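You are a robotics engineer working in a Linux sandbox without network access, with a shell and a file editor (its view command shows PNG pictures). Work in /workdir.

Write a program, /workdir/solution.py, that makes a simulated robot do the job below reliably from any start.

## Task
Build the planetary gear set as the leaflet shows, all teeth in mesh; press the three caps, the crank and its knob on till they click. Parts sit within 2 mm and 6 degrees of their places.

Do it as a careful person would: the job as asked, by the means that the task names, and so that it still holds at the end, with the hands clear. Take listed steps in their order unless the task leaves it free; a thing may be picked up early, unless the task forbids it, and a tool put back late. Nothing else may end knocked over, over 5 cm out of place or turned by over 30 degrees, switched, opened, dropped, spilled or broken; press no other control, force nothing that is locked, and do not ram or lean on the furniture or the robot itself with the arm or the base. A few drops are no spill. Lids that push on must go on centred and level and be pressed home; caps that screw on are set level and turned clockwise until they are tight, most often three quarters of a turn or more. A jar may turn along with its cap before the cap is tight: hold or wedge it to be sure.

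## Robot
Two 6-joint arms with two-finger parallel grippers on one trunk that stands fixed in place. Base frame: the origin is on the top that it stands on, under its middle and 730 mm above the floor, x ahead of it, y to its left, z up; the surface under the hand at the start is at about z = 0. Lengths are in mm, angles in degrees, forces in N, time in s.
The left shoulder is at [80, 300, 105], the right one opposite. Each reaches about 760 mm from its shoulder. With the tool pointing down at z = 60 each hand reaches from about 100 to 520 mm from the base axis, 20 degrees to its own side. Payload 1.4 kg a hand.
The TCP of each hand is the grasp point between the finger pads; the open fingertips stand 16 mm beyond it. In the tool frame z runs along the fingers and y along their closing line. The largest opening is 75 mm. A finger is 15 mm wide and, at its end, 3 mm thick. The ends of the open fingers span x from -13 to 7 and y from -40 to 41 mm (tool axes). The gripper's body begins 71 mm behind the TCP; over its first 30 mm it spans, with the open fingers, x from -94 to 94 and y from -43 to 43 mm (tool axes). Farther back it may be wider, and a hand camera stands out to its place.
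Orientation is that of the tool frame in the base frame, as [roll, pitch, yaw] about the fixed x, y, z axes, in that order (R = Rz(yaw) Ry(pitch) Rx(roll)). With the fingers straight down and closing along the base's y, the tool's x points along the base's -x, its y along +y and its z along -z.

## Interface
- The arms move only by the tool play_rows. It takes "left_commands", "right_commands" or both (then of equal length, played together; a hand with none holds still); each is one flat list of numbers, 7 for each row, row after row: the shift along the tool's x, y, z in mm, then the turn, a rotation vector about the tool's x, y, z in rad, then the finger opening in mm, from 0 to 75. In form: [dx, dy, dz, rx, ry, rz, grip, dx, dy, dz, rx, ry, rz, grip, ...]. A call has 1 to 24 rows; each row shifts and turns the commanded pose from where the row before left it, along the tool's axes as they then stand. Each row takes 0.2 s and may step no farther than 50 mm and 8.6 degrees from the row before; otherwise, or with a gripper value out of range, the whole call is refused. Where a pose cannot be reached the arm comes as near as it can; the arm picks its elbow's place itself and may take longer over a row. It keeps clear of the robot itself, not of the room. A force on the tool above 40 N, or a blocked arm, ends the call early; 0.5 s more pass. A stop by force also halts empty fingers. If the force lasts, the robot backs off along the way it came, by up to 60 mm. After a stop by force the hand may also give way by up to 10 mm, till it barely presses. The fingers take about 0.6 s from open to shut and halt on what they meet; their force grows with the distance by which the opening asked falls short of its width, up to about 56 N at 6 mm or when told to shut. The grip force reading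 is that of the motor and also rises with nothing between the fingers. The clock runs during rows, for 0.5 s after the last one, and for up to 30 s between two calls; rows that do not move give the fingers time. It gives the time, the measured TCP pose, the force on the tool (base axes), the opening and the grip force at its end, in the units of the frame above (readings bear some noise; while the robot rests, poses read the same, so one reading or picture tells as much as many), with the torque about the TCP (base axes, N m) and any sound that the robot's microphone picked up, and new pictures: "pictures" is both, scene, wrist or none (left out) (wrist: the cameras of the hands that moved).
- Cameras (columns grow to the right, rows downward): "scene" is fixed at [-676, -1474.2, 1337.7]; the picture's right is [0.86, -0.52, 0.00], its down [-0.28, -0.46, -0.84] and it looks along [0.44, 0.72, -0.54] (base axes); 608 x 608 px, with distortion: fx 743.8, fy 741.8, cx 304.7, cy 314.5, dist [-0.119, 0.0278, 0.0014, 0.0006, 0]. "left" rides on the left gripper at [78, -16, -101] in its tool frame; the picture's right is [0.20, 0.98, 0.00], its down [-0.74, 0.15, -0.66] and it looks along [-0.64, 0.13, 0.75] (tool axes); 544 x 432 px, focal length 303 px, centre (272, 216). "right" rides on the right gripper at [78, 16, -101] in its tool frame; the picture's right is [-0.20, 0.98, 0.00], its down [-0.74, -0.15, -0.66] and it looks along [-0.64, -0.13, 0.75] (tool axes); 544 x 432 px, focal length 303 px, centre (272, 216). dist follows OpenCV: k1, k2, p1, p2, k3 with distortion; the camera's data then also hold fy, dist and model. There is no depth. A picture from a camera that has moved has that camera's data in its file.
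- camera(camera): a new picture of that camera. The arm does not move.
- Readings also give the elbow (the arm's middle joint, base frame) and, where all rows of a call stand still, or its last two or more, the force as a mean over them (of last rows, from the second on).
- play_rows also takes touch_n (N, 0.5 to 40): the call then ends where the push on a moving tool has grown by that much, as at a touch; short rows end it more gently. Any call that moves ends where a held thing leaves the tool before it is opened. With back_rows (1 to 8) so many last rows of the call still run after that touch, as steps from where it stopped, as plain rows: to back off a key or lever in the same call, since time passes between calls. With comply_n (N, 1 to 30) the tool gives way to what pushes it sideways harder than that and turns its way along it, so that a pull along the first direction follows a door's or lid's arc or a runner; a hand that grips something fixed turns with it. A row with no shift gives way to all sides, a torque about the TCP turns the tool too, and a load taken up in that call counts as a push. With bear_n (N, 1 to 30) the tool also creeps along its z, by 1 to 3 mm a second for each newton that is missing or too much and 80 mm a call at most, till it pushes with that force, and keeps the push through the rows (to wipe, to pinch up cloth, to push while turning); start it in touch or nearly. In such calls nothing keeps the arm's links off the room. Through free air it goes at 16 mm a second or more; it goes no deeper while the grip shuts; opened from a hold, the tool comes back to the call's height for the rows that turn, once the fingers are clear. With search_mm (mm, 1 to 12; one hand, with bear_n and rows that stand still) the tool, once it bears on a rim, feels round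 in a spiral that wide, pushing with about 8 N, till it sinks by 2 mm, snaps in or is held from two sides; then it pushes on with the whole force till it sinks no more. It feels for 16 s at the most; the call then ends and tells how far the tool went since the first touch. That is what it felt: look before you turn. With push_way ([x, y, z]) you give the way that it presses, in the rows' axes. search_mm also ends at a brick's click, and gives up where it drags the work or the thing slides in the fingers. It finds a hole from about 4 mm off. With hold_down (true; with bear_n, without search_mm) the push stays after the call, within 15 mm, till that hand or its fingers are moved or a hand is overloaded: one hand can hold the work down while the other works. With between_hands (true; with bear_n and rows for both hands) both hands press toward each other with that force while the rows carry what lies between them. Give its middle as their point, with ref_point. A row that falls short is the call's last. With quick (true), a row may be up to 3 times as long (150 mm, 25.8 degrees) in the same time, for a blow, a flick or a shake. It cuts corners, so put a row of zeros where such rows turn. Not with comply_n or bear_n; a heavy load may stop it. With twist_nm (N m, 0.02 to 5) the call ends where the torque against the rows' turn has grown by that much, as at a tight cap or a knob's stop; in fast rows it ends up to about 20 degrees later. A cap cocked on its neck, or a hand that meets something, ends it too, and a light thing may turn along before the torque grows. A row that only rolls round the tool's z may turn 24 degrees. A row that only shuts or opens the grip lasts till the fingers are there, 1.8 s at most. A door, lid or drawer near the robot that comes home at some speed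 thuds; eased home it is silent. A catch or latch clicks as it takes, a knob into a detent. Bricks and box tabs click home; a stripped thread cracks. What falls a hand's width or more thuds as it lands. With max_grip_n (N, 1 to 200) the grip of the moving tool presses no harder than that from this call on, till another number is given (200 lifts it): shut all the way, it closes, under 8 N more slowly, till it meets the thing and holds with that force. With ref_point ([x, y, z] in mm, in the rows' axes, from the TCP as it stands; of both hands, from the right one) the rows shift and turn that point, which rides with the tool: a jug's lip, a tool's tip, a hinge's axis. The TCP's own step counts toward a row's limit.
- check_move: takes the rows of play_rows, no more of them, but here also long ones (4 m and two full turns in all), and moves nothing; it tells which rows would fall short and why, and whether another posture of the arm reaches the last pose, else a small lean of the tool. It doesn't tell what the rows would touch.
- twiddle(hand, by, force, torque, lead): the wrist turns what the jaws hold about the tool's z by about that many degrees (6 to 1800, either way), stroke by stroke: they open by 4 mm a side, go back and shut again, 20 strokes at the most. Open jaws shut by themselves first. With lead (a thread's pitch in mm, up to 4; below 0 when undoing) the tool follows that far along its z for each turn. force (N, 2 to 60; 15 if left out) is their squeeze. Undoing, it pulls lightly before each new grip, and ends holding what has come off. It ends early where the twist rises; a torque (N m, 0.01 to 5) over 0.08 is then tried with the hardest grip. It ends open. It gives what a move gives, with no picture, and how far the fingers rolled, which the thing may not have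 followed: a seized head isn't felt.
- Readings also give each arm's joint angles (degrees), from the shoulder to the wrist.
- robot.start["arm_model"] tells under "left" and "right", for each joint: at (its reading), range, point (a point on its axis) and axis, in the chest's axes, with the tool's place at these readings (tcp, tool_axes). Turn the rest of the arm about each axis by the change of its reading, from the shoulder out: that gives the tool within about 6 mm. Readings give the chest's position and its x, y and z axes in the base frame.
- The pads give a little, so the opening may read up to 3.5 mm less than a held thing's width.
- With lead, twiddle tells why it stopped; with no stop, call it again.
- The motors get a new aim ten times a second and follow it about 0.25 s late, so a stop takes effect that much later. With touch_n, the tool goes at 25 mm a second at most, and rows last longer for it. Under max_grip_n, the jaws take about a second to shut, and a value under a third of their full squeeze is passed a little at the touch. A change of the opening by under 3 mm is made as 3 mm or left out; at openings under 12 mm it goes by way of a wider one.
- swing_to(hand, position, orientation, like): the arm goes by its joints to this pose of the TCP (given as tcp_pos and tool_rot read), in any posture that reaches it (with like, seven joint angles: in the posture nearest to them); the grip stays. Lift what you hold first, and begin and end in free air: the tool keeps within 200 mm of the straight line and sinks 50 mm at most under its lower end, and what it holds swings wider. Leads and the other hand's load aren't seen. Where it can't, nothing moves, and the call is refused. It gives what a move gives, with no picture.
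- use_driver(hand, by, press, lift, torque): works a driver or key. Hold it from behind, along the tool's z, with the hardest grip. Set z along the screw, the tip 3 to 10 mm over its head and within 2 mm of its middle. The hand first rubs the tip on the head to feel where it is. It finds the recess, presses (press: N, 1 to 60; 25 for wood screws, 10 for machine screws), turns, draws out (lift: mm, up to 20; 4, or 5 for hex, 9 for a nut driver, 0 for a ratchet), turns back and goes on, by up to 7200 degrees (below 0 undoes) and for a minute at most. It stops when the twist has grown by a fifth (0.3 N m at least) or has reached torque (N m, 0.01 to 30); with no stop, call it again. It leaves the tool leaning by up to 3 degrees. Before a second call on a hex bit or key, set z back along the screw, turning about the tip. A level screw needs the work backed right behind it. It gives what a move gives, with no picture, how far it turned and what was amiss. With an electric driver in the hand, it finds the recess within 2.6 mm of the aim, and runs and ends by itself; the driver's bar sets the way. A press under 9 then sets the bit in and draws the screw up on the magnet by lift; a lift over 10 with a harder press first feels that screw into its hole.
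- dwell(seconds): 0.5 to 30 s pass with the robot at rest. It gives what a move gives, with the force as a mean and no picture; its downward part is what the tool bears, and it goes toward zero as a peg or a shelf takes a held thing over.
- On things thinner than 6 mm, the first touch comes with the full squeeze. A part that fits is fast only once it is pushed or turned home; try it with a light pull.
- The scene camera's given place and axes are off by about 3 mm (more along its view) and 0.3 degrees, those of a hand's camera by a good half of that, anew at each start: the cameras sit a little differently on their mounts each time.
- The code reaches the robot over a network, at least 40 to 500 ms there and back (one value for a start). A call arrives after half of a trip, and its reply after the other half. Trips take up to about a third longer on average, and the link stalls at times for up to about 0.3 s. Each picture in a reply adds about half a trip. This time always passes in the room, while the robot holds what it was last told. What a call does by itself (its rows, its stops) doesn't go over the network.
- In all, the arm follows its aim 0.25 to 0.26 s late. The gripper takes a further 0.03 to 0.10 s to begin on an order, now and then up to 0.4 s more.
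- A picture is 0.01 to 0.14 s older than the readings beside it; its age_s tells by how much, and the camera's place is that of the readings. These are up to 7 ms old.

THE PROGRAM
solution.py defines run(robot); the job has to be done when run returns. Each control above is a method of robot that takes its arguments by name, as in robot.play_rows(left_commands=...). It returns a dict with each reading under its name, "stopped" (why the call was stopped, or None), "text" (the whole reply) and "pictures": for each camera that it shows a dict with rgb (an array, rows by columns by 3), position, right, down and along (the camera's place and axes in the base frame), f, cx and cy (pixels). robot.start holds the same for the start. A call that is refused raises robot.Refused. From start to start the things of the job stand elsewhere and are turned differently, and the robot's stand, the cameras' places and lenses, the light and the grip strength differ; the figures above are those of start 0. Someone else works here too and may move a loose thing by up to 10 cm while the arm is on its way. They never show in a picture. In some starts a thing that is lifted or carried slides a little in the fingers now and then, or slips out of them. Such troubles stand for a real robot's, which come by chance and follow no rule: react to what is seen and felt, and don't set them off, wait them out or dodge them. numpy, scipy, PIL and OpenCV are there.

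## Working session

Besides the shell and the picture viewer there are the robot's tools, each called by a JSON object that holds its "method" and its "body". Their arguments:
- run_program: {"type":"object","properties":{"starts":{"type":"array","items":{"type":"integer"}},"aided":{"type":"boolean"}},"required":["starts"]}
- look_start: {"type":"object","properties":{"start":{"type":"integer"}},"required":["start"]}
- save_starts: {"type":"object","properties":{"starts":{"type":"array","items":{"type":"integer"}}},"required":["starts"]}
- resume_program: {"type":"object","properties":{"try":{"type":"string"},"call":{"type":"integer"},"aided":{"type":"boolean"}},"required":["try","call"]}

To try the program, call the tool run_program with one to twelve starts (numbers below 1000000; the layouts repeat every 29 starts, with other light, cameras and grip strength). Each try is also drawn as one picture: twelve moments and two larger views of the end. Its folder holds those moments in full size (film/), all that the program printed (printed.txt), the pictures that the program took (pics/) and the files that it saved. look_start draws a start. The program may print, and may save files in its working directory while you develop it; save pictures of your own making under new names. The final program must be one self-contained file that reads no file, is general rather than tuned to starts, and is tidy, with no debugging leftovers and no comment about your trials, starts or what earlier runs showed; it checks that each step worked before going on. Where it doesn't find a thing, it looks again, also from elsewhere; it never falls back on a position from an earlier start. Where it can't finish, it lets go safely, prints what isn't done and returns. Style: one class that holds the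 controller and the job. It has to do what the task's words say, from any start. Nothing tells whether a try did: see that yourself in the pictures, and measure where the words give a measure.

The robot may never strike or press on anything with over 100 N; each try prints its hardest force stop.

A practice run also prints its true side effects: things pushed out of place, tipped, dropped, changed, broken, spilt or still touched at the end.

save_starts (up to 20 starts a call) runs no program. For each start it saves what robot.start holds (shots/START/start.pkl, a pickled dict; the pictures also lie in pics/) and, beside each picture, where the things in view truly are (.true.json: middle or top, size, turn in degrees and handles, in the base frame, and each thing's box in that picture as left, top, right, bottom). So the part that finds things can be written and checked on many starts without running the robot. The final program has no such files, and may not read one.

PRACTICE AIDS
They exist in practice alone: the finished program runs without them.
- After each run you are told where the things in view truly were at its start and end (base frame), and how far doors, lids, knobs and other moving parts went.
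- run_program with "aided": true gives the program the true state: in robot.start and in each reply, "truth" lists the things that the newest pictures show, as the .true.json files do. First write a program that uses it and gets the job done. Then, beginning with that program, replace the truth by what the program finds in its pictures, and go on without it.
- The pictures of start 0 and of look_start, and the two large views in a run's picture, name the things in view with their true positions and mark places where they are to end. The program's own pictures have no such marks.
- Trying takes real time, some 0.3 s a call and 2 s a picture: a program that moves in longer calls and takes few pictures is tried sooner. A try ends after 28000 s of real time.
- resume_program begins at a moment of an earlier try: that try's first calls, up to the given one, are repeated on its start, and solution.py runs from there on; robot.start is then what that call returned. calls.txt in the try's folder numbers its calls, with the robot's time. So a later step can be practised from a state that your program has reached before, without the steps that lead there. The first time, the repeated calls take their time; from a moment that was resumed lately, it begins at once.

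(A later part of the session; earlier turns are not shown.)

```bash
cd /workdir && cat src/f_see.py
```

```text
    def sight(self, view, mark, seen, information):
        """Keeps a sighting of a mark, something that lies flat on the table, to calibrate the arms by."""
        lever = np.eye(6)
        lever[:3, 3:] = np.radians(np.cross(np.eye(3), seen[:3, 3] - view.tool[:3, 3] - [0, 0, 150])).T
        noise = lever @ np.diag([0.35, 0.35, 0.25, 0.1, 0.1, 0.12]) ** 2 @ lever.T
        self.sightings.append(Record(
            arm=view.arm, joints=view.joints, bending=bending(view.arm.side, view.joints), mark=mark,
            relative=inverse(view.pose) @ seen, information=blurred(information, noise)))

    def sight_mat(self, view):
        fit = match_grid(view, heading(self.mat.pose))
        if fit:
            self.sight(view, self.mat, fit.pose, fit.information)
        return fit

    def sight_part(self, view, part, fit):
        seen = nudged(fit.pose, np.linalg.solve(fit.information + np.diag(np.repeat([15.0, 8], 3) ** -2), fit.pull))
        part.mark = part.mark or Record(pose=at_rest(part.kind, fit.pose))
        sight = np.r_[unit(seen[:3, 3] - view.pose[:3, 3]), 0, 0, 0]
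        noise = np.diag([0, 0, 0, 0.4, 0.4, 0.2 if part.kind.period > 30 else 100]) ** 2 + 2 * np.outer(sight, sight)
        self.sight(view, part.mark, nearest_copy(part.kind, seen, part.mark.pose, twins=True),
                   blurred(fit.information, noise))

    def calibrate(self, softnesses=(400, 40, 12)):
        """Solves for the arms' errors and the marks' places that explain all sightings best."""
        marks = {id(sighting.mark): sighting.mark for sighting in self.sightings}
        count = len(ERROR_SPREAD)
        columns = {key: 2 * count + 3 * index + np.arange(3) for index, key in enumerate(marks)}
        for softness in softnesses:
            stiffness = np.r_[np.tile(ERROR_SPREAD ** -2.0, 2), np.full(3 * len(marks), 1e-3)]
            normal = np.diag(stiffness)
            right = -stiffness * np.r_[self.arms[0].errors, self.arms[1].errors, np.zeros(3 * len(marks))]
            for sighting in self.sightings:
                arm = sighting.arm
                places, axes, tool = chain(arm.side, sighting.joints + sighting.bending @ arm.errors[:10])
                seen = tool @ arm.mount @ sighting.relative
                places, axes = np.vstack([places, np.zeros((2, 3))]), np.vstack([axes, np.eye(2, 3)])
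                twists = np.c_[np.radians(np.cross(axes, seen[:3, 3] - places)), axes].T
                slopes = np.c_[twists[:, :6] @ sighting.bending, np.eye(6, 3), twists[:, 6:], -np.eye(6)[:, [0, 1, 5]]]
                miss = offset(sighting.mark.pose, arm.stand @ seen)
                weight = sighting.information / (1 + miss @ sighting.information @ miss / softness)
                index = np.r_[count * (arm is self.arms[1]) + np.arange(count), columns[id(sighting.mark)]]
                normal[np.ix_(index, index)] += slopes.T @ weight @ slopes
                right[index] += slopes.T @ weight @ miss
            step = np.linalg.solve(normal, right)
            for arm, change in zip(self.arms, step[:2 * count].reshape(2, -1)):
                arm.errors = arm.errors + change
                arm.stand = nudged(np.eye(4), np.r_[arm.errors[10:], 0])
            for key, mark in marks.items():
                x, y, yaw = step[columns[key]]
                mark.pose = nudged(mark.pose, np.array([x, y, 0, 0, 0, yaw]))

    @staticmethod
    def likeliest_twin(view, part, place, hidden):
        """Adds what this view tells of a part's detail; gives the turn that all views so far ask for."""
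        if len(part.kind.twins) == 1:
            return np.eye(4)
        part.evidence = part.evidence + twin_evidence(view, part.kind, place, hidden)
        best = int(np.argmax(part.evidence))
        part.evidence = np.roll(part.evidence, -best)
        return part.kind.twins[best]

    # ------------------------------------------------------------ surveying

    def survey(self):
        """Looks over the table with both hands and lists what lies there; doubtful finds get a closer look."""
        views, earlier = self.look_around(), [part for part in self.loose if not self.is_held(part)]
        self.loose, doubtful = [arm.held for arm in self.arms if arm.held], []
        wanted = [BASE] * (not self.fitted) + STEPS[len(self.fitted):]

        def lacking(kind):
            return sum(other is kind for other in wanted) - sum(part.kind is kind for part in self.loose)

        for kind in (BASE, RING, CARRIER, SUN, CRANK, PLANET, CAP, KNOB):
            if lacking(kind):
                found = self.gather(views, kind)
                sure = [part for part in found if part.score > 1 or kind is BASE][:lacking(kind)]
                doubtful += [part for part in earlier if part.kind is kind] + found[len(sure):len(sure) + 4]
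                self.loose += sure
        for view in views:
            self.aim(view)
        for part in self.loose + doubtful:
            if part.mark:
                part.pose = nearest_copy(part.kind, part.mark.pose, part.pose, twins=True)
        if self.fitted:
            for view in sorted(views, key=lambda view: -shows(view, BASE, self.base.pose)):
                if self.follow_set(view, FAIR) or self.search_set(view):
                    break
        else:
            self.base = next((part for part in self.loose if part.kind is BASE), self.base)
            self.drop_record(self.base)
        self.map_room(views)
        for part in doubtful:
            if self.base and part.kind is not BASE and lacking(part.kind) and self.is_clear(part.kind, part.pose):
                self.confirm(part)

    def look_around(self):
        """Views of the whole table, each time from slightly other places."""
        views, aside = [], wrap(-7.0 * self.surveys, 16)
        for arm in self.arms:
            for distance, bearing, yaw, opening in OUTLOOKS:
                arm.grip = arm.grip if arm.held else opening
                self.travel(arm, self.outlook(arm, distance, bearing + aside, yaw - 1.5 * aside))
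                views.append(self.look(arm))
            if not self.surveys:
                self.calibrate_mount(arm, views[-len(OUTLOOKS):])
            arm.parked = True
        self.surveys += 1
        for view in sorted(views, key=lambda view: -likeness(view, "mat").mean()):
            self.aim(view)
            if self.sight_mat(view):
                self.calibrate()
        return views

    def is_held(self, part):
        return any(part is arm.held for arm in self.arms)

    def drop_record(self, part):
        self.loose = [other for other in self.loose if other is not part]

    def is_clear(self, kind, place, but=None):
        """Whether a part found at this pose is not one that is known already."""
        middle = apply(place, kind.middle)[:2]
        known = [part for part in self.loose if part is not but and not self.is_held(part)]
        return (math.dist(middle, self.base.pose[:2, 3]) > 60
                and all(math.dist(middle, middle_of(part)[:2]) > 13 for part in known))

    def confirm(self, part):
        """Has a closer look at a doubtful find, and lists it if it is a part."""
        with suppress(Setback):
            view = self.inspect(self.oversee(self.arms, part))
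            fits = [fit for fit in detect(view, part.kind, FAIR) + [self.follow_part(view, part)]
                    if fit and fit.score > 0.66 and math.dist(fit.pose[:3, 3], at_rest(part.kind, fit.pose)[:3, 3]) < 3.5
                    and self.is_clear(part.kind, fit.pose)]
            if fits:
                fit = max(fits, key=lambda fit: fit.score)
                part.pose, part.mark, part.evidence = at_rest(part.kind, fit.pose), None, 0 * part.evidence
                self.fix_part(view, part, fit.pose)
                self.loose.append(part)

    def gather(self, views, kind):
        """The finds of a kind in these views, the likeliest first; each find betters the calibration."""
        parts, gate = [], 70 if kind.period >= 10 and kind is not PLANET else 22
        for view in views:
            self.aim(view)
            known = len(self.sightings)
            for fit in detect(view, kind, ROUGH):
                found = Record(kind=kind, pose=at_rest(kind, fit.pose), mark=None, score=0.0,
                               evidence=np.zeros(len(kind.twins)))
                if self.fitted and math.dist(middle_of(found)[:2], self.base.pose[:2, 3]) < 65:
                    continue
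                alike = [part for part in parts if abs(part.pose[2, 2] ** 2 - found.pose[2, 2] ** 2) < 0.5]
                part = min(alike, key=lambda part: math.dist(middle_of(part), middle_of(found)), default=None)
                if part is None or math.dist(middle_of(part), middle_of(found)) > gate:
                    part = found
                    parts.append(part)
                grounded = on_table(view, kind, fit.pose)
                part.score += fit.score ** 2 * (0.15 + grounded)
                seen = nearest_copy(kind, fit.pose, part.pose, twins=True)
                part.pose = part.pose @ self.likeliest_twin(view, part, seen, view.hidden)
                if grounded > 0.6 and fit.score > 0.55 and tilt(fit.pose) < 30:
                    self.sight_part(view, part, fit)
            if len(self.sightings) > known:
                self.calibrate()
                for part in parts:
                    if part.mark:
                        part.pose = nearest_copy(kind, part.mark.pose, part.pose, twins=True)
        parts.sort(key=lambda part: -part.score)
        return [part for rank, part in enumerate(parts)
                if all(math.dist(middle_of(part), middle_of(better)) > 13 for better in parts[:rank])]

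    def map_room(self, views):
        """Maps how far each point is from what is not the job's: the leaflets behind the mat, and all else.

        Wherever no view shows mat or wood, something may stand that rises as steeply as a leaflet.
        """
        cells = np.moveaxis(np.indices(GRID_SIZE[:2] + (1,)), 0, -1)[:, :, 0] * CELL + GRID_START
        mat, wood = np.zeros((2,) + GRID_SIZE[:2])
        for view in views:
            spots = project(view, cells)
            shown = (sample(view.hidden, spots, 1.0) < 0.1) & (apply(inverse(view.pose), cells)[..., 2] > 50)
            for seen, colour in ((mat, "mat"), (wood, "wood")):
                np.maximum(seen, shown * sample(cv2.blur(likeness(view, colour), (5, 5)), spots), out=seen)
        labels = ndimage.label(ndimage.binary_opening(mat > 0.6, iterations=2))[0]
        green = labels == np.argmax(np.bincount(labels.ravel())[1:], axis=0) + 1 if labels.any() else labels == 0
        x = cells[..., 0]
        far = np.percentile((x * green).max(axis=0)[green.any(axis=0)], 60)
        own = distances(cells, self.posts() * [1, 1, 1, 1, 0] + [0, 0, 0, 0, 100]) < 16
        free = ndimage.binary_opening((mat + wood > 0.6) | own | (x < 170), iterations=2, border_value=1)
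        heights = np.maximum(np.minimum(2.1 * CELL * ndimage.distance_transform_edt(~free), 135),
                             np.minimum(2.1 * (x - far), 280) * ~free)
        self.room = CELL * ndimage.distance_transform_edt(np.arange(1, GRID_SIZE[2] + 1) * CELL > heights[..., None])

    # ------------------------------------------------------------ close looks

    def inspect(self, arm):
        """Takes a picture and brings up to date the load, the calibration, the set and the loose parts in it."""
        view = self.look(arm)
        if arm.held:
            x, y, z = (inverse(self.base.pose) @ view.tool @ arm.in_hand)[:3, 3]
            if z > self.top() + 9 or math.hypot(x, y) > 70:
                self.follow_load(view)
        self.sight_mat(view)
        parts = [part for part in self.loose if part is not arm.held and shows(view, part.kind, part.pose) > 0.3
                 and math.dist(middle_of(part), view.pose[:3, 3]) < 330]
        fits = [(part, self.follow_part(view, part)) for part in parts]
        if shows(view, BASE, self.base.pose) > 0.2:
            fits.append((self.base, self.follow_set(view, FAIR)))
        fits = [(part, fit) for part, fit in fits if fit]
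        for part, fit in fits:
            if part.mark and math.dist(part.mark.pose[:2, 3], fit.pose[:2, 3]) > 12:
                part.mark = None
            if tilt(fit.pose) < 30:
                self.sight_part(view, part, fit)
        before = view.pose
        self.calibrate((40, 12))
        self.aim(view)
        view.seen = []
        for part, fit in fits:
            place = view.pose @ inverse(before) @ fit.pose
            part.pose = at_rest(part.kind, place)
            if self.follow_set(view, FINE) if part is self.base else self.fix_part(view, part, place):
                view.seen.append(part)
        return view

    def follow_part(self, view, part):
        """The fit of a loose part near where it was last seen."""
        turns = (0, 1 / 3, -1 / 3) if 0 < part.kind.period <= 30 else (0,)
        return best_match(view, part.kind, [part.pose @ spin(2, part.kind.period * share) for share in turns], FAIR)

    def fix_part(self, view, part, place):
        """Takes a loose part's pose from a close fit that starts at this place."""
        fit = match(view, [member(part.kind, view.hidden)], place, FINE, (2.5, 2, 2), expected=part.pose)
        if fit:
            part.pose = at_rest(part.kind, fit.pose @ self.likeliest_twin(view, part, fit.pose, view.hidden))
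        return fit

    def members(self, view, place):
        """The base and the parts on it, each with the mask of what may hide it."""
        group, hidden = [], view.hidden
        for part in self.fitted[::-1]:
            play = (0.8 if part.kind is KNOB else 0.4 if part.kind is RING else 0.2, 3.0 if part.kind.period else 0.01)
            group.insert(0, member(part.kind, hidden, part.seat, play, part.home[:2, 3]))
            hidden = np.maximum(hidden, grown(cover(view, part.kind.shape, place @ part.seat), 3))
        return [member(BASE, hidden)] + group

    def match_set(self, view, start, slack):
        """The fit of the base with all that is on it, if it convinces."""
        group = self.members(view, start)
        fit = match(view, group, start, slack, (2.5, 2, 2) if slack is FINE else (12, 8, 5, 3, 2, 2))
        if fit and fit.count > 60 and fit.share > 0.5 and group[0].share > 0.45:
            fit.group = group
            return fit
        return None

    def follow_set(self, view, slack):
        """Takes the pose of the base, and how its parts are turned, from this view."""
        if slack is FAIR and self.on_base(CRANK):
            self.follow_crank(view)
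        fit = self.match_set(view, self.base.pose, slack)
        if not fit:
            return None
        for part, one in zip(self.fitted, fit.group[1:]):
            if part.kind is KNOB:
                part.seat = part.home = self.seats(KNOB)[0]
            elif one.count > 20 and one.share > 0.55 and (slack is FINE or part.kind is CRANK):
                part.seat = one.seat @ self.likeliest_twin(view, part, fit.pose @ one.seat, one.hidden)
        self.base.pose = fit.pose if slack is FINE else at_rest(BASE, fit.pose)
        if slack is FINE and len(self.fitted) < 2:
            self.base.pose = fit.pose @ self.likeliest_twin(view, self.base, fit.pose, view.hidden)
        return fit

    def follow_crank(self, view):
        """Notices if the crank has swung far round."""
        place, angles = self.base.pose @ self.on_base(CRANK)[0], wrap(np.arange(0, 360, 4))
        colour = likeness(view, CRANK.colour) * (view.hidden < 0.5)
        amounts = [np.sum(colour * cover(view, CRANK.shape, place @ spin(2, angle))) for angle in angles]
        best = int(np.argmax(amounts))
        if amounts[best] > 1.2 * amounts[0] and filled(view, CRANK, place @ spin(2, angles[best])) > 0.6:
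            self.turn_train(angles[best])

    def turn_train(self, angle):
        """Notes that the crank has turned by this angle, and the gears with it."""
        for part in self.fitted:
            part.seat = part.seat @ spin(2, angle * GEARING.get(part.kind.name, 0))
            if part.kind is KNOB:
                part.seat = part.home = self.seats(KNOB)[0]

    def search_set(self, view):
        """Looks for the set all over this view, in case it has been moved."""
        starts = [pose(found.pose[:3, 3] * [1, 1, 0]) @ spin(2, heading(self.base.pose) + angle)
                  for found in detect(view, RING if self.fitted else BASE, ROUGH) for angle in range(-50, 61, 10)]
        fits = [fit for fit in (self.match_set(view, start, FAIR) for start in starts) if fit]
        if fits:
            best = max(fits, key=lambda fit: fit.count - abs(wrap(heading(fit.pose) - heading(self.base.pose))) / 3)
            self.base.pose, self.base.mark = at_rest(BASE, best.pose), None
            self.base.evidence = 0 * self.base.evidence
        return bool(fits)

    def follow_load(self, view):
        """Measures how the held part sits in the fingers; it may have slid down or up, or swung, in them."""
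        arm, kind = view.arm, view.arm.held.kind
        pads, seat = view.tool @ shift(z=10), shift(z=-10) @ arm.gripped
        last = view.tool @ arm.in_hand @ inverse(seat)
        level = unit(np.cross(pads[:3, 1], [0, 0, 1]))

        def attempt(start, slack, axes):
            return match(view, [member(kind, view.hand, seat)], start, slack, axes=axes, expected=pads)

        fit = attempt(last, (1.0, 0.4, 0.4, 0.7, 1.5, 2.5), pads[:3, :3])
        if not fit or fit.share < 0.55 or math.dist(fit.pose[:3, 3], pads[:3, 3]) > 1.8:
            upright = np.c_[level, pads[:3, 1], np.cross(level, pads[:3, 1])]
            fits = [attempt(shift(z=drop) @ last @ spin(1, swing), (0.6, 0.4, 3, 1, 6, 4), upright)
                    for drop in (0, -3, -6, 3) for swing in (0, 12, -12)]
            slid = max((other for other in fits if other), key=lambda other: other.count, default=None)
            better = slid and slid.share > 0.55 and (not fit or slid.count > 1.25 * fit.count + 2 or fit.share > 0.55)
            if better and spills(view, kind, slid.pose @ seat, pads @ seat) > 0.04:
                fit, arm.gripped = slid, inverse(view.tool) @ slid.pose @ seat
        if fit and fit.count >= 6 and fit.share > 0.4:
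            twin = self.likeliest_twin(view, arm.held, fit.pose @ seat, view.hand)
            arm.in_hand, arm.gripped = inverse(view.tool) @ fit.pose @ seat @ twin, arm.gripped @ twin
            self.aim(view)
        return fit
```

```bash
cd /workdir && cat src/c_vis.py
```

```text
# ---------------------------------------------------------------- pictures


def camera_pose(picture):
    left, _, right = np.linalg.svd(np.array([picture["right"], picture["down"], picture["along"]]).T)
    return pose(picture["position"], left @ right)


def develop(picture):
    """A view from a hand's picture. The gripper's grey rail gives the white balance."""
    rgb, focal = picture["rgb"], np.array([picture["f"], picture.get("fy", picture["f"])])
    centre = np.array([picture["cx"], picture["cy"]]) - 0.5
    if "dist" in picture:
        rgb = cv2.undistort(rgb, np.vstack([np.c_[np.diag(focal), centre], [0, 0, 1]]), np.array(picture["dist"]))
    white = np.median(rgb[398:428, 180:360].reshape(-1, 3), axis=0) + 1
    return Record(image=(rgb * (white.mean() / white)).astype(np.float32), grey=float(np.median(rgb[:200])) + 1,
                  maps={}, focal=focal, centre=centre)


def backdrop(view):
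    """The picture with all small things taken out: the colour of the table around each pixel."""
    if "backdrop" not in view.maps:
        size = view.image.shape[1::-1]
        small = cv2.resize(view.image, None, fx=0.25, fy=0.25, interpolation=cv2.INTER_AREA)
        hidden = cv2.resize(view.hidden, small.shape[1::-1], interpolation=cv2.INTER_AREA) > 0
        small = small[tuple(ndimage.distance_transform_edt(hidden, return_distances=False, return_indices=True))]
        window = 2 * int(np.clip(7.5 * view.focal[0] / view.pose[2, 3], 7, 18)) + 1
        view.maps["backdrop"] = cv2.resize(cv2.medianBlur(np.clip(small, 0, 255).astype(np.uint8), window),
                                           size).astype(np.float32)
    return view.maps["backdrop"]


def likeness(view, colour):
    """For each pixel, from 0 to 1, how much it looks like the named colour, also under glare."""
    if colour not in view.maps:
        image, table = cv2.GaussianBlur(view.image, (0, 0), 0.7), backdrop(view)
        red, green, blue = cv2.split(image)
        top = np.maximum(np.maximum(red, green), blue) + 8
        low = np.minimum(np.minimum(red, green), blue)
        light = (red + green + blue) / 3 / view.grey
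        neutral = ramp(np.maximum(np.maximum(red - blue, (green - red) * 0.9), (blue - red) * 0.7) / top, 0.3, 0.1)

        def orange():
            warmth, behind = (shades @ np.float32([0.5, 0.5, -1]) for shades in (image, table))
            hue = (red - green) / np.maximum(red - blue, 5)
            plain = ramp((red - blue) / top, 0.62, 0.78)
            standing_out = ramp((warmth - 1.15 * np.maximum(behind, 0)) / top, 0.02, 0.11)
            return (np.maximum(plain, standing_out * ramp((red - blue) / top, 0.25, 0.4))
                    * ramp(hue, 0.26, 0.38) * ramp(hue, 0.95, 0.85))

        def black():
            hue = table - table.mean(axis=2, keepdims=True)
            strength = np.linalg.norm(hue, axis=2) + 1e-3
            brightest = table.max(axis=2) + 8
            darkness = np.take_along_axis(image, table.argmax(axis=2)[..., None], 2)[..., 0] / brightest
            tinted = np.sum(image * hue, axis=2) / strength / top / (strength / brightest + 0.06)
            on_wood = ramp((table[..., 0] - table[..., 2]) / brightest, 0.04, 0.1)
            own = (ramp((top - 8 - low) / (top + 12), 0.5, 0.35)
                   * np.maximum(on_wood, ramp((red - blue) / top, 0.22, 0.1)))
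            return np.maximum(ramp(darkness, 0.88, 0.62) * ramp(tinted, 0.75, 0.35), ramp(light, 0.4, 0.2)) * own

        def yellow():
            strength = (np.minimum(red, green) - blue) / top
            pale = ramp(strength, 0.1, 0.22) * ramp((2 * green - red - blue) / top, 0.08, 0.22) * ramp(light, 0.9, 1.2)
            return np.maximum(ramp(strength, 0.26, 0.5), pale)

        def knob_green():
            behind = np.clip((table[..., 1] - table[..., 2]) / (table.max(axis=2) + 8), 0, 0.16)
            return ramp((green - blue) / top - behind, 0.07, 0.28) * ramp((green - red) / top, 0.08, 0.3)

        rules = {
            "yellow": yellow,
            "red": lambda: ramp(np.minimum(red - 2 * green + blue, red - blue) / top, 0.25, 0.5),
            "blue": lambda: ramp((blue - np.maximum(green, red)) / top, 0.17, 0.36),
            "green": knob_green,
            "orange": orange,
            "vivid orange": lambda: likeness(view, "orange") * ramp((red - blue) / top, 0.52, 0.66),
            "grey": lambda: neutral * ramp(light, 0.1, 0.25),
            "white": lambda: neutral * (0.6 * ramp(light, 0.35, 0.7) + 0.4 * ramp(light, 1.1, 1.7)),
            "black": black,
            "finger": lambda: ramp(light, 1.15, 0.55) * ramp((top - 8 - low) / (top + 12), 0.3, 0.14),
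            "mat": lambda: ramp(np.minimum((green - red) / 2, green - blue) / top, 0.0, 0.1),
            "wood": lambda: ramp(np.minimum(red - green, red - blue) / top, 0.06, 0.16),
        }
        view.maps[colour] = rules[colour]().astype(np.float32)
    return view.maps[colour]


def pixels(view, points):
    """Where points, given in the camera's own axes, show in its picture."""
    return points[..., :2] / np.maximum(points[..., 2:], 5.0) * view.focal + view.centre


def project(view, points):
    return pixels(view, apply(inverse(view.pose), points))


def ground_point(view, pixel, height):
    """Where the line of sight through a pixel comes down to that height."""
    ray = view.pose[:3, :3] @ np.r_[(pixel - view.centre) / view.focal, 1]
    return view.pose[:3, 3] + ray * (height - view.pose[2, 3]) / min(ray[2], -0.02)


def sample(image, places, outside=0.0):
    places = np.asarray(places, np.float32)
    if places.ndim == 2:
        return sample(image, places[:, None], outside)[:, 0]
    return cv2.remap(image, places[..., 0], places[..., 1], cv2.INTER_LINEAR, borderValue=outside)


def cover(view, shape, place):
    """The mask of the pixels that a solid covers."""
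    mask = np.zeros(view.image.shape[:2], np.uint8)
    local = inverse(view.pose) @ place
    front = np.sum((inverse(local)[:3, 3] - shape.quads[:, 0]) * shape.facing, axis=1) > 0

    def corners(points):
        return np.round(np.clip(pixels(view, apply(local, points)), -2000, 2000) * 16).astype(np.int32)

    for quad in corners(shape.quads[front]):
        cv2.fillConvexPoly(mask, quad, 1, shift=4)
    for lid in shape.lids:
        cv2.fillPoly(mask, [corners(loop) for loop in lid], 1, shift=4)
    return mask


def grown(mask, size):
    return cv2.dilate(mask, np.ones((size, size), np.uint8)).astype(np.float32)


def outline(view, shape, place, hidden):
    """The visible outline of a solid: its points (own axes), their pixels and outward normals."""
    local = inverse(view.pose) @ place
    sight = inverse(local)[:3, 3] - shape.points
    rim = np.sum(sight * shape.left, axis=1) * np.sum(sight * shape.right, axis=1) < 0
    points = shape.points[rim]
    spots = pixels(view, apply(local, points))
    along = unit(pixels(view, apply(local, points + 0.1 * shape.along[rim])) - spots)
    normals = np.c_[along[:, 1], -along[:, 0]]
    outward = pixels(view, apply(local, points + 0.1 * (shape.left + shape.right)[rim])) - spots
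    normals *= np.where(np.sum(normals * outward, axis=1) < 0, -1, 1)[:, None]
    mask = cover(view, shape, place).astype(np.float32)
    keep = sample(mask, spots + 2.0 * normals) < 0.3
    for step in (-2.5, 2.5):
        keep &= sample(hidden, spots + step * normals, 1.0) < 0.1
    return points[keep], spots[keep], normals[keep]


def find_edges(view, colour, spots, normals, reach, hidden):
    """Along each normal: how far off the colour's edge lies, in pixels, and how far to trust that."""
    steps = np.arange(-reach - 1.5, reach + 1.6, 0.5)
    lines = spots[:, None] + steps[None, :, None] * normals[:, None]
    profile = sample(likeness(view, colour), lines)
    drop = (profile[:, :-6] - profile[:, 6:]) * (sample(hidden, lines[:, 3:-3], 1.0) < 0.1)
    steps = steps[3:-3]
    best = np.argmax(drop * (1 - 0.5 * (steps / reach) ** 2), axis=1)
    weights = np.maximum(drop, 0) * (np.abs(steps - steps[best, None]) <= 1.5)
    found = weights @ steps / (weights.sum(axis=1) + 1e-6)
    return found, ramp(drop[np.arange(len(best)), best], 0.1, 0.4)


def refine_edges(view, spots, normals, found):
    """Moves each edge to where the pixels are half way between the colours on its two sides."""
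    steps = np.linspace(-2.2, 2.2, 11)
    for _ in range(2):
        lines = spots[:, None] + (found[:, None] + steps)[..., None] * normals[:, None]
        shades = sample(view.image, lines)
        shades = shades - shades[:, -1:]
        span = shades[:, 0]
        span = span - 0.7 * span.mean(axis=1, keepdims=True)
        share = np.einsum("nsc,nc->ns", shades, span)
        share = np.clip(share / (share[:, :1] + 1e-6), -0.2, 1.2)
        found = found + np.clip((share.sum(axis=1) - 5.5) * 0.44, -0.8, 0.8)
    return found


def member(kind, hidden, seat=np.eye(4), play=(0.01, 0.01), home=None):
    """One solid of a group. It may stand off its home by the first play and be turned by the second."""
    return Record(kind=kind, hidden=hidden, seat=seat, play=np.array(play)[[0, 0, 1]],
                  home=seat[:2, 3] if home is None else home, twist=0.0, share=0.0, count=0)


def edge_equations(view, one, place, reach):
    """How far off the picture's edges lie from a member's outline, and how its pose and play move them."""
    own = place @ one.seat
    points, spots, normals = outline(view, one.kind.shape, own, one.hidden)
    if len(points) < 6:
        return None
    found, trust = find_edges(view, one.kind.colour, spots, normals, reach, one.hidden)
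    if reach <= 2:
        found = refine_edges(view, spots, normals, found)
    world, camera = apply(own, points), inverse(view.pose)
    local, pull = apply(camera, world), view.focal * normals
    gradient = np.c_[pull, -np.sum(pull * local[:, :2], axis=1) / local[:, 2]] / local[:, 2:] @ camera[:3, :3]
    whole = np.c_[gradient, np.radians(np.cross(world - place[:3, 3], gradient))]
    play = np.c_[gradient @ place[:3, :2], np.radians(np.cross(world - own[:3, 3], gradient)) @ own[:3, 2]]
    return whole, np.c_[play, np.ones(len(points))], found, trust


def match(view, members, place, slack, reaches=(6, 4, 2.5, 2, 2), axes=np.eye(3), expected=None):
    """Fits the pose of a group of solids to the edges in the picture.

    slack is the spread of the pose about the expected one: three shifts and three turns, along the
    given axes. Each member has four more unknowns: its play, and a blur that widens its outline.
    The result holds the pose, the share of the outline that agrees with it, and what the picture
    alone tells of the pose: its information matrix and the pull that is left.
    """
    expected = place if expected is None else expected
    frame, size = np.kron(np.eye(2), axes), 6 + 4 * len(members)
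    prior = np.diag(np.concatenate([np.zeros(6)] + [np.r_[one.play, 0.12] ** -2.0 for one in members]))
    bound = np.pad(frame @ np.diag(1 / np.square(slack)) @ frame.T, (0, size - 6))
    for reach in reaches:
        rows = []
        for index, one in enumerate(members):
            equations = edge_equations(view, one, place, reach)
            if equations is not None:
                whole, own, found, trust = equations
                rows.append(np.c_[whole, np.pad(own, ((0, 0), (4 * index, size - 10 - 4 * index))), found, trust,
                                  trust * min(1.0, 40 / len(found)), np.full(len(found), index)])
        if not rows:
            return None
        slopes, (found, trust, worth, owner) = np.vstack(rows)[:, :size], np.vstack(rows)[:, size:].T
        strayed = np.concatenate([offset(place, expected)] + [np.r_[one.seat[:2, 3] - one.home, one.twist, 0]
                                                              for one in members])
        noise, step = max(0.3, reach / 7), np.zeros(size)
        for softness in (4, 3, 2, 1.5, 1.5):
            weights = worth / noise ** 2 / (1 + ((found - slopes @ step) / (softness * noise)) ** 2) ** 2
            normal, right = slopes.T * weights @ slopes + prior, slopes.T * weights @ found - prior @ strayed
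            step = np.linalg.solve(normal + bound, right - bound @ strayed)
        place = nudged(place, step)
        for one, (x, y, twist, _) in zip(members, step[6:].reshape(-1, 4)):
            one.seat, one.twist = shift(x, y) @ one.seat @ spin(2, twist), one.twist + twist
    agrees = (np.abs(found - slopes @ step) < 1.0) & (trust > 0.3)
    for index, one in enumerate(members):
        one.count = int(agrees[owner == index].sum())
        one.share = one.count / max(1, np.sum(owner == index))
    left, carry = right - normal @ step, np.linalg.solve(normal[6:, 6:], normal[6:, :6]).T
    return Record(pose=place, share=agrees.mean(), count=int(agrees.sum()), pull=left[:6] - carry @ left[6:],
                  information=normal[:6, :6] - carry @ normal[6:, :6])


def match_grid(view, yaw):
    """Fits the pose of the mat's printed grid, which tells the camera's height and lean very closely.

    The picture is laid flat and cut into tiles; in each, the lines must have the same phase.
    """
    brightness = np.log(view.image.sum(axis=2) + 20)
    mat = np.float32((likeness(view, "mat") > 0.5) & (view.hidden < 0.5))
    place = pose(ground_point(view, view.centre - [0, 30], 0)) @ spin(2, yaw)
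    cells = np.moveaxis(np.indices((360, 360, 1)), 0, -1)[:, :, 0] - [180.0, 180, 0]

    def tiles(values):
        return values.reshape(18, 20, 18, 20, -1).mean(axis=(1, 3)).reshape(18 * 18, -1)

    for reach in (30, 90, 400):
        spots = project(view, apply(place, cells))
        mask, flat = cv2.erode(np.floor(sample(mat, spots)), np.ones((5, 5))), sample(brightness, spots)
        lines = mask * np.clip(flat - cv2.blur(flat * mask, (10, 10)) / (cv2.blur(mask, (10, 10)) + 1e-3), -0.15, 0.15)
        waves = tiles(lines[..., None] * np.exp(-2j * np.pi * cells[..., :2] / GRID_PITCH))
        tile, way = np.nonzero((tiles(mask) > 0.7) & (np.abs(waves) > 0.15 * np.sqrt(tiles(lines ** 2))))
        points, across = apply(place, tiles(cells)[tile]), place[:3, way].T
        rays = points - view.pose[:3, 3]
        across = across - np.outer(np.sum(rays * across, axis=1) / (rays @ place[:3, 2]), place[:3, 2])
        slopes = np.c_[across, np.radians(np.cross(points - place[:3, 3], across))]
        paired = (np.linalg.norm(points[:, None] - points, axis=2) < reach) & (way[:, None] == way)
        one, other = np.nonzero(np.triu(paired, 1))
        if min(np.bincount(way, minlength=2)) < 12 or len(one) < 20:
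            return None
        found = np.angle(waves[tile, way][other] / waves[tile, way][one]) * GRID_PITCH / (2 * np.pi)
        slopes, step = slopes[one] - slopes[other], np.zeros(6)
        noise = np.hypot(*np.linalg.norm(rays, axis=1)[[one, other]]) / 1200
        for softness in (20, 8, 4, 2, 2):
            weights = noise ** -2 / (1 + ((found - slopes @ step) / (softness * noise)) ** 2) ** 2
            normal = slopes.T * weights @ slopes * len(tile) / len(one) / 2
            step = np.linalg.solve(normal + np.diag([1, 1, 0.02, 0.5, 0.5, 0.05]),
                                   slopes.T * weights @ found * len(tile) / len(one) / 2)
        place = nudged(place, step)
    if np.mean(np.abs(found - slopes @ step) < 3 * noise) < 0.75:
        return None
    flat = np.diag([0, 0, 1, 1, 1, 1])
    return Record(pose=place, information=flat @ normal @ flat)


def overlap(view, kind, place, hidden):
    """How well a part's mask and its colour coincide."""
    mask = cover(view, kind.shape, place)
    coloured, free = likeness(view, kind.colour) > 0.4, hidden < 0.5
    inside, around = (mask > 0) & free, (grown(mask, 9) > 0) & free
    return (inside & coloured).sum() / max(1, (inside | around & coloured).sum())


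def filled(view, kind, place):
    """How much of the room that a part would take in the picture has its colour."""
    inside = (cover(view, kind.shape, place) > 0) & (view.hidden < 0.5)
    return likeness(view, kind.colour)[inside].sum() / max(50, inside.sum())


def spills(view, kind, place, former):
    """How much of a held part at this pose shows its colour where it was not in its former pose."""
    inside = (cover(view, kind.shape, place) > 0) & (view.hand < 0.5)
    beyond = inside & (grown(cover(view, kind.shape, former), 3) < 0.5)
    return np.sum(likeness(view, kind.colour)[beyond] > 0.4) / max(200, inside.sum())


def on_table(view, kind, place):
    """How much of what surrounds a part in the picture is green mat or bare wood."""
    mask = cover(view, kind.shape, place)
    around = (grown(mask, 19) > grown(mask, 7)) & (view.hidden < 0.5)
    return np.maximum(likeness(view, "mat"), likeness(view, "wood"))[around].sum() / max(1, around.sum())


def shows(view, kind, place):
    """How much of a part would show in the picture."""
    return np.mean(sample(view.hidden, project(view, apply(place, kind.shape.points[::5])), 1.0) < 0.5)


def guesses(view, kind, blob):
    """The poses on the table that explain a blob best."""
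    area = blob.sum()
    centre = np.array(cv2.mean(np.argwhere(blob)[:, None, ::-1].astype(np.float32))[:2])
    scored = []
    for rest in kind.rests:
        middle = apply(rest, kind.middle)
        period = kind.period if tilt(rest) < 1 else 360
        for yaw in np.arange(0, period, min(15, period / 4)) if period else [0]:
            spot = ground_point(view, centre, middle[2])
            for _ in range(2):
                place = shift(*spot[:2]) @ spin(2, yaw) @ shift(*-middle[:2]) @ rest
                mask = cover(view, kind.shape, place) * (view.hidden < 0.5)
                moments = cv2.moments(mask)
                if not 0.45 < area / max(1, moments["m00"]) < 1.6:
                    break
                shown = np.array([moments["m10"], moments["m01"]]) / moments["m00"]
                spot = spot + ground_point(view, centre, middle[2]) - ground_point(view, shown, middle[2])
            else:
                common = np.count_nonzero(mask & blob)
                scored.append((common / (area + moments["m00"] - common) - 0.04 * (rest is not kind.rests[0]), place))
    scored.sort(key=lambda pair: -pair[0])
    return [place for score, place in scored[:3] if score > max(0.4, scored[0][0] - 0.1)]


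def best_match(view, kind, starts, slack, reaches=(10, 6, 4, 2.5, 2, 2)):
    """The best fit of a single part from several starting poses, or None if none is convincing."""
    fits = []
    for start in starts:
        fit = match(view, [member(kind, view.hidden)], start, slack, reaches)
        if fit and fit.count >= 10 and fit.share > 0.55 and shows(view, kind, fit.pose) > 0.4:
            common = overlap(view, kind, fit.pose, view.hidden)
            fit.score = fit.share * common
            if common > 0.6:
                fits.append(fit)
            if fit.score > 0.8:
                break
    return max(fits, key=lambda fit: fit.score, default=None)


def detect(view, kind, slack):
    """Fits of all parts of a kind that lie on the table in this view."""
    size, fits = np.ptp(kind.shape.points, axis=0).max(), []
    for colour in [kind.colour] + ["vivid orange"] * (kind is CRANK):
        mask = ((likeness(view, colour) > 0.4) & (view.hidden < 0.5)).astype(np.uint8)
        for fit in fits:
            mask[grown(cover(view, kind.shape, fit.pose), 5) > 0] = 0
        count, labels, stats, centres = cv2.connectedComponentsWithStats(
            cv2.morphologyEx(mask, cv2.MORPH_OPEN, np.ones((3, 3), np.uint8)))
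        for label in range(1, count):
            distance = np.linalg.norm(ground_point(view, centres[label], 5) - view.pose[:3, 3])
            span = stats[label, 2:4].max() * distance / view.focal[0]
            if stats[label, 4] >= 25 and distance < 620 and 0.5 < span / size < 2.6:
                fit = best_match(view, kind, guesses(view, kind, labels == label), slack)
                fits += [fit] * (fit is not None)
    return fits


def bore_evidence(view, place, hidden):
    """Above zero if the knob's foot shows its dark bore at this pose, below if it is seen to be closed."""
    facing = unit(place[:3, 3] - view.pose[:3, 3]) @ place[:3, 2]
    inner, outer = (project(view, apply(place, np.c_[circle(radius), np.zeros(24)])) for radius in (1.5, 4.3))
    if facing < 0.3 or sample(hidden, inner, 1.0).max() > 0.1:
        return 0.0
    inner, outer = (sample(view.image[..., 1], spots) + 5 for spots in (inner, outer))
    return (facing - 0.3) * np.clip(math.log(np.median(outer) / np.percentile(inner, 15)) - 0.2, -0.3, 0.3)


def detail_evidence(view, kind, place, hidden):
    """How strongly the picture shows edges where a part's detail has them; NaN if that is hidden."""
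    _, spots, normals = outline(view, kind.detail, place, hidden)
    if len(spots) < 15:
        return np.nan
    inner, outer = sample(view.image, spots - normals), sample(view.image, spots + normals)
    return np.mean(np.sqrt(np.abs(inner - outer).sum(axis=1) / ((inner + outer).sum(axis=1) + 30)))


def twin_evidence(view, kind, place, hidden):
    """How much this picture speaks for each twin of a pose; near pictures count for more."""
    scale = view.focal[0] / np.linalg.norm(place[:3, 3] - view.pose[:3, 3])
    evidence = np.array([bore_evidence(view, place @ twin, hidden) if kind is KNOB
                         else detail_evidence(view, kind, place @ twin, hidden) for twin in kind.twins])
    return np.nan_to_num(evidence - evidence.mean()) * scale ** 2
```

```bash
cd /workdir && cat mk.sh ed.py wrap.py sm.sh k14.py; free -m; ls; ls tries 2>/dev/null | tail -20
```

```text
cd /workdir; cat src/a_geo.py src/b_parts.py src/c_vis.py src/d_arm.py src/e_job.py src/f_see.py src/g_do.py > clean.py
if [ "$1" = final ]; then cp clean.py solution.py; else cat clean.py wrap.py $1 > solution.py; fi; python -m py_compile solution.py
def sub(f,a,b,n=1):
    f='/workdir/'+f; s=open(f).read(); assert a in s,(f,a); open(f,'w').write(s.replace(a,b) if n==0 else s.replace(a,b,n))
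def between(f,a,b,new):
    f='/workdir/'+f; s=open(f).read(); i=s.index(a); j=s.index(b,i) if b else len(s); open(f,'w').write(s[:i]+new+s[j:])
A,B,C,D,E,F,G=['src/'+n+'.py' for n in('a_geo','b_parts','c_vis','d_arm','e_job','f_see','g_do')]


# ======== dev wrapper ========
import re,pickle,time,traceback,sys,os
np.set_printoptions(precision=2,suppress=True,linewidth=200)
G=GearBuilder
class Proxy:
    def __init__(s,r): s.r=r; s.start=r.start; s.Refused=r.Refused; s.log=[{k:v for k,v in r.start.items() if k!='pictures'}]; s.n=0; s.t=0; s.verbose=1
    def __getattr__(s,name):
        def f(**k):
            rep=getattr(s.r,name)(**k); s.n+=1; s.t=rep.get('clock',s.t)
            s.log.append(dict({a:b for a,b in rep.items() if a!='pictures'},_name=name,_args=k,_cam={a:b for p in rep.get('pictures',{}).values() for a,b in p.items() if a!='rgb'}))
            if name=='play_rows':
                h='left' if 'left_commands' in k else 'right'
                extra=[l for l in rep['text'].split('\n') if ':' not in l or not l.startswith(('left','right','chest','clock'))]
                extra=[l for l in extra if l.strip() and not l.startswith('stops so far')]
                if 'bear_n' in k or extra or rep['stopped']:
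                    say('     ',[a for a in k if 'comm' not in a],len(k[h+'_commands'])//7,'z',rep[h+'_tcp_pos'][2],'F',rep[h+'_wrist_force'],'o',rep[h+'_opening'],rep['stopped'] or '',' | '.join(extra)[:330])
            return rep
        return f
P=None; OUT=None
def say(*a): print(f'[{P.n} {P.t:.0f}]',*a,file=OUT,flush=True)
def fp(m): return f'({m[0,3]:.1f},{m[1,3]:.1f},{m[2,3]:.1f} h{heading(m):.1f} t{tilt(m):.1f})'
def ft(m): return f'({m[0,3]:.0f},{m[1,3]:.0f},{m[2,3]:.0f} yaw{heading(m@DOWN):.0f} pitch{math.degrees(math.asin(-m[2,0])):.0f})'
def hook(name,before=None,after=None):
    f=getattr(G,name)
    def g(self,*a,**k):
        if before: before(self,*a,**k)
        r=f(self,*a,**k)
        if after: after(self,r,*a,**k)
        return r
    setattr(G,name,g)
def a_survey(s,r):
    say('SURVEY',s.surveys,'sightings',len(s.sightings),'cpu',round(time.process_time()))
    for p in [s.base]*(s.base is not None)+s.loose: say('   ',p.kind.name,fp(p.pose),round(p.score,2),p.evidence if len(p.kind.twins)>1 else '')
    for a in s.arms: say('   ',a.name,a.errors,a.mount[:3,3])
hook('survey',after=a_survey)
hook('sight_mat',after=lambda s,r,v: s.surveys and s.base and say('  mat',r and np.r_[r.pose[2,3],turn_vector(r.pose@inverse(s.mat.pose))]))
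hook('plan',after=lambda s,r,k: say('PLAN',k.name,fp(r[0].pose),r[1].name,ft(r[0].pose@r[2]),'PIN'*int(r[3]!=k.width),'rest',None if r[4] is None else fp(r[4]),'cpu',round(time.process_time())))
hook('find',after=lambda s,r,a,p: say('  find',fp(p.pose),'moved %.1f'%r,p.evidence if len(p.kind.twins)>1 else ''))
def b_load(s,v): s._ih=v.arm.in_hand; s._gr=v.arm.gripped
hook('follow_load',b_load,lambda s,r,v: say('  load',offset(v.arm.in_hand@inverse(s._ih)@shift(z=10),shift(z=10)),r and f'{r.share:.2f}/{r.count}','SLID' if np.abs(v.arm.gripped-s._gr).max()>1e-6 else '',v.arm.held.evidence if len(v.arm.held.kind.twins)>1 else ''))
hook('follow_set',after=lambda s,r,v,sl: (sl is FINE or not r) and s.base and math.dist(v.tool[:2,3],s.base.pose[:2,3])<90 and say('  set',fp(s.base.pose),r and ' '.join(f'{o.share:.2f}/{o.count}' for o in r.group),[round(heading(p.seat),1) for p in s.fitted if p.kind.period],s.base.evidence if len(s.fitted)<2 else ''))
hook('line_up',after=lambda s,r,a: say('  lined',fp(r),ft(s.tool(a)),offset(s.tool(a)@a.in_hand,s.base.pose@r)))
hook('sink',after=lambda s,r,a,seat: say('  lowered %.1f'%r,offset(s.tool(a)@a.in_hand,s.base.pose@seat)))
hook('rise_over_seat',after=lambda s,r,v,p: say('SEAT',p.kind.name,r and round(r,1),p.clicked))
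hook('press',lambda s,a,f: setattr(s,'_z',(a.read,s.clicks)),lambda s,r,a,f: say('  press',f,'F',P.log[-3].get(a.name+'_mean force'),'peak',(np.array(P.log[-3][a.name+'_tcp_pos'])-s._z[0][:3,3]).round(1),'after',offset(a.read,s._z[0]).round(1),'SNAP'*(s.clicks>s._z[1])))
hook('wiggle',lambda s,a,ax,an: say('  wiggle',an))
hook('confirm',after=lambda s,r,p: say('CONFIRM',p.kind.name,fp(p.pose),round(p.score,2),any(p is q for q in s.loose)))
hook('oversee',after=lambda s,r,a,p: say('OVERSEE',r.name,ft(s.tool(r))))
hook('turn_train',after=lambda s,r,a: say('  train %.1f -> error %.1f'%(a,s.crank_error())))
hook('press_on',lambda s,p,h: say('PRESS_ON',p.kind.name,h))
ROOMS={}
class PK(pickle.Pickler):
    def persistent_id(s,o):
        for i,k in enumerate(KINDS):
            if o is k: return i
        if o is P: return -1
        if isinstance(o,np.ndarray) and o.shape==GRID_SIZE:
            if id(o) not in ROOMS: ROOMS[id(o)]=(f'room{len(ROOMS)}.npy',o); np.save(ROOMS[id(o)][0],o.astype('f2'))
            return ROOMS[id(o)][0]
def loadstate(f):
    class UP(pickle.Unpickler):
        def persistent_load(s,i): return np.load(os.path.dirname(f)+'/'+i).astype(float) if isinstance(i,str) else P if i<0 else KINDS[i]
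    g=G.__new__(G); g.trued=False; g.__dict__.update(UP(open(f,'rb')).load()); return g
def ckpt(s,tag):
    d=dict(s.__dict__); d['reply']={k:v for k,v in d['reply'].items() if k!='pictures'}
    if type(P.r).__name__!='Replay': PK(open(f'{tag}{P.n}.pkl','wb')).dump(d)
hook('next_step',lambda s:ckpt(s,'state')); hook('look',lambda s,a:ckpt(s,'look'))
RESUME=None
def real_run(robot):
    if RESUME:
        g=loadstate(RESUME); P.n=int(re.findall(r'\d+',RESUME)[-1]); P.log=P.log*(P.n+1)
    else: g=G(robot)
    main(g)
hook('turn_crank',lambda s: say('TURN %.1f'%s.crank_error()),lambda s,r: say('  turned %.1f'%s.crank_error()))
def main(g): g.build(); g.finish()
def run(robot):
    global P,OUT,print
    P=Proxy(robot); OUT=open('dev.txt','w'); import builtins
    def print(*a,**k):
        builtins.print(*a,**k)
        if 'file' not in k: builtins.print(f'[{P.n}] >>',*a,file=OUT,flush=True)
    try: real_run(P)
    except Exception: print('CRASH',traceback.format_exc()[-90:]); builtins.print(traceback.format_exc(),file=OUT)
    finally:
        say('END cpu',round(time.process_time()))
        if type(robot).__name__!='Replay': pickle.dump(P.log,open('log.pkl','wb'))
# sm.sh RUN.START [from] [to] [all]
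d=$(ls -d /workdir/runs/$(printf %03d ${1%.*})_start${1#*.}); awk -v a=${2:-0} -v b=${3:-99999} '{n=substr($1,2)+0} n>=a && n<=b' $d/dev.txt | { if [ -n "$4" ]; then grep -E "$4"; else grep -v -E "\]   (load|set|find|mat) |\]     [a-z]"; fi; } | sed 's/stopped in row.*/STOP/; s/planet //; s/ gear//; s/ t0.0)/)/g; s/,0.0 h/ h/; s/ rest None//; s/ cpu.*//' | cut -c1-${W:-170}
"true commanded pose vs reading in joint space"
from dbg import *
np.set_printoptions(precision=1,suppress=True,floatmode='fixed')
def track(run,h):
    L=pickle.load(open(rundir(run)+'/log.pkl','rb'))
    rd=lambda e:pose(e[h+'_tcp_pos'],Rotation.from_euler('xyz',e[h+'_tool_rot'],degrees=True).as_matrix())
    c=rd(L[0])
    for i,e in enumerate(L):
        if e.get('_name')=='play_rows' and h+'_commands' in e['_args']:
            R=np.reshape(e['_args'][h+'_commands'],(-1,7))
            for r in R: c=c@pose(r[:3],turn(np.degrees(r[3:6])))
            if e['stopped'] or 'out of reach' in e['text']: c=rd(e)
            yield i,len(R),c,rd(e),e
if __name__=='__main__':
    run,h,a,b=sys.argv[1:5]; s=SIDES[h]
    for i,n,c,r,e in track(run,h):
        if int(a)<=i<=int(b): print(i,n,'cmd',joints_for(s,c),'read-cmd',joints_for(s,r)-joints_for(s,c),offset(r,c)[:3],e[h+'_wrist_force'])
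               total        used        free      shared  buff/cache   available
Mem:            3984         361        3231          13         628        3623
Swap:              0           0           0
__pycache__
c0.py
c1.py
c2.py
c3.py
c_vis_old.py
cal.pkl
cal1.txt
clean.py
col.py
cov.py
cov2.py
dbg.py
dev.py
e1.py
e2.py
e3.py
e4.py
e5.py
e6.py
ed.py
ex.py
f1.py
f2.py
f3.py
f4.py
f5.py
gfit.py
grid.py
j1.py
k0.py
k1.py
k10.py
k11.py
k12.py
k13.py
k14.py
k2.py
k3.py
k4.py
k5.py
k6.py
k7.py
k8.py
k9.py
lag.py
lag2.py
lastlook.py
lay.py
lg.py
lib0.py
lib1.py
mk.sh
mont.py
off.py
p1.py
p2.py
p3.py
p4.py
p5.py
pic.py
pics
rect.py
rs.sh
runs
sh.py
shots
sm.sh
solution.py
src
src_023
src_029
st1.py
st2.py
st3.py
st4.py
start0
stop7.py
sv.py
sv1.txt
sv2.txt
t1.py
t2.py
tab.py
tr.py
trk0.py
v
wrap.py
x1.py
x2.py
x_k.py
x_peck.py
x_res.py
```

```bash
cd /workdir && cat dbg.py | head -60; ls runs/030_start63 | head -20; sh sm.sh 30.63 | grep -n -B3 -A1 "in the way" | head -70
```

```text
import glob,json,os
exec(open('/workdir/clean.py').read()+open('/workdir/wrap.py').read())
from pic import pics,rundir
src=open('/workdir/off.py').read(); exec(src[src.index('def sheet'):src.index('def svviews')])
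class Replay:
    Refused=Exception
    def __init__(s,run,n): s.run=run; s.n=n; s.log=pickle.load(open(run+'/log.pkl','rb')); s.start=s.log[0]; s.files=pics(run)
    def picture(s,n):
        f=s.files[n]; d=json.load(open(f[:-3]+'json')); d['rgb']=cv2.imread(f)[...,::-1].copy(); d.update(s.log[n].get('_cam',{})); return d
    def camera(s,camera):
        s.n+=1
        while s.n not in s.files: s.n+=1
        return {'pictures':{camera:s.picture(s.n)}}
    def dwell(s,seconds):
        if s.log[s.n+1]['_name']=='dwell': s.n+=1
        n=s.n
        while s.log[n].get('_name','play_rows')=='camera': n-=1
        return s.log[n]
    def play_rows(s,**k):
        if s.log[s.n+1]['_name']=='play_rows': s.n+=1
        n=s.n
        while s.log[n].get('_name','play_rows')!='play_rows': n-=1
        return s.log[n]
def at(run,n):
    "state before camera call n -> g, arm"
    global P,OUT
    run=rundir(run); m=n-1-(not os.path.exists(f'{run}/look{n-1}.pkl')); r=Replay(run,m); P=Proxy(r); P.n=m; OUT=sys.stdout
    g=loadstate(f'{run}/look{m}.pkl'); return g,g.arms['right' in r.files[n]]
def looks(run): return sorted(pics(rundir(run)))
def gray(v,m,box,size=420):
    w=Record(**v.__dict__); w.image=np.dstack([m*255]*3); return w
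def show(run,n,size=390,half=55,inspect=True,gam=.75):
    global OUT
    n=max(k for k in looks(run) if k<=n); g,arm=at(run,n); OUT=open('/dev/null','w')
    try: v=g.inspect(arm) if inspect else g.look(arm)
    except Setback as e: g,arm=at(run,n); OUT=open('/dev/null','w'); v=g.look(arm)
    items=[(fingers(v.opening),v.tool,v.hand*0)]
    if arm.held: items.append((arm.held.kind.shape,v.tool@arm.in_hand,v.hand))
    else: items+=[(p.kind.shape,p.pose,v.hidden) for p in g.loose if math.dist(p.pose[:3,3],v.tool[:3,3])<90]
    if g.base and math.dist(g.base.pose[:2,3],v.tool[:2,3])<90:
        M=g.members(v,g.base.pose); items+=[(m.kind.shape,g.base.pose@m.seat,m.hidden) for m in M]
    c=project(v,apply(v.tool,[0,0,14])); return overlay(v,items,size,np.r_[c-half,c+half],gam,f'{run} {n}')
calls.txt
dev.txt
film
film.png
log.pkl
look1.pkl
look10.pkl
look101.pkl
look104.pkl
look107.pkl
look110.pkl
look114.pkl
look119.pkl
look122.pkl
look129.pkl
look13.pkl
look133.pkl
look142.pkl
look16.pkl
look171.pkl
23-[251 424]   lowered 7.7 [-0.37  0.06  7.7  -0.24  0.14  0.07]
24-[256 429] SEAT 0.2 False
25-[256 429] PLAN (276.0,-62.3 h12.0) right (274,-63,19 yaw27 pitch5) 
26:[278] >> Setback: something is in the way of the right hand.
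27:[287] >> Setback: something is in the way of the right hand.
28:[293] >> Setback: something is in the way of the right hand.
29:[303] >> Setback: something is in the way of the right hand.
30:[308] >> Setback: something is in the way of the right hand.
31:[318] >> Setback: something is in the way of the right hand.
32:[324] >> Setback: something is in the way of the right hand.
33:[330] >> Setback: something is in the way of the right hand.
34:[348] >> Setback: something is in the way of the right hand.
35:[354] >> Setback: something is in the way of the right hand.
36-[385 556]   lined (30.0,0.0,8.0 h-5.5) (433,-40,58 yaw7 pitch6) [ 0.02 -0.32 30.89 -0.22 -0.17 -0.07]
```

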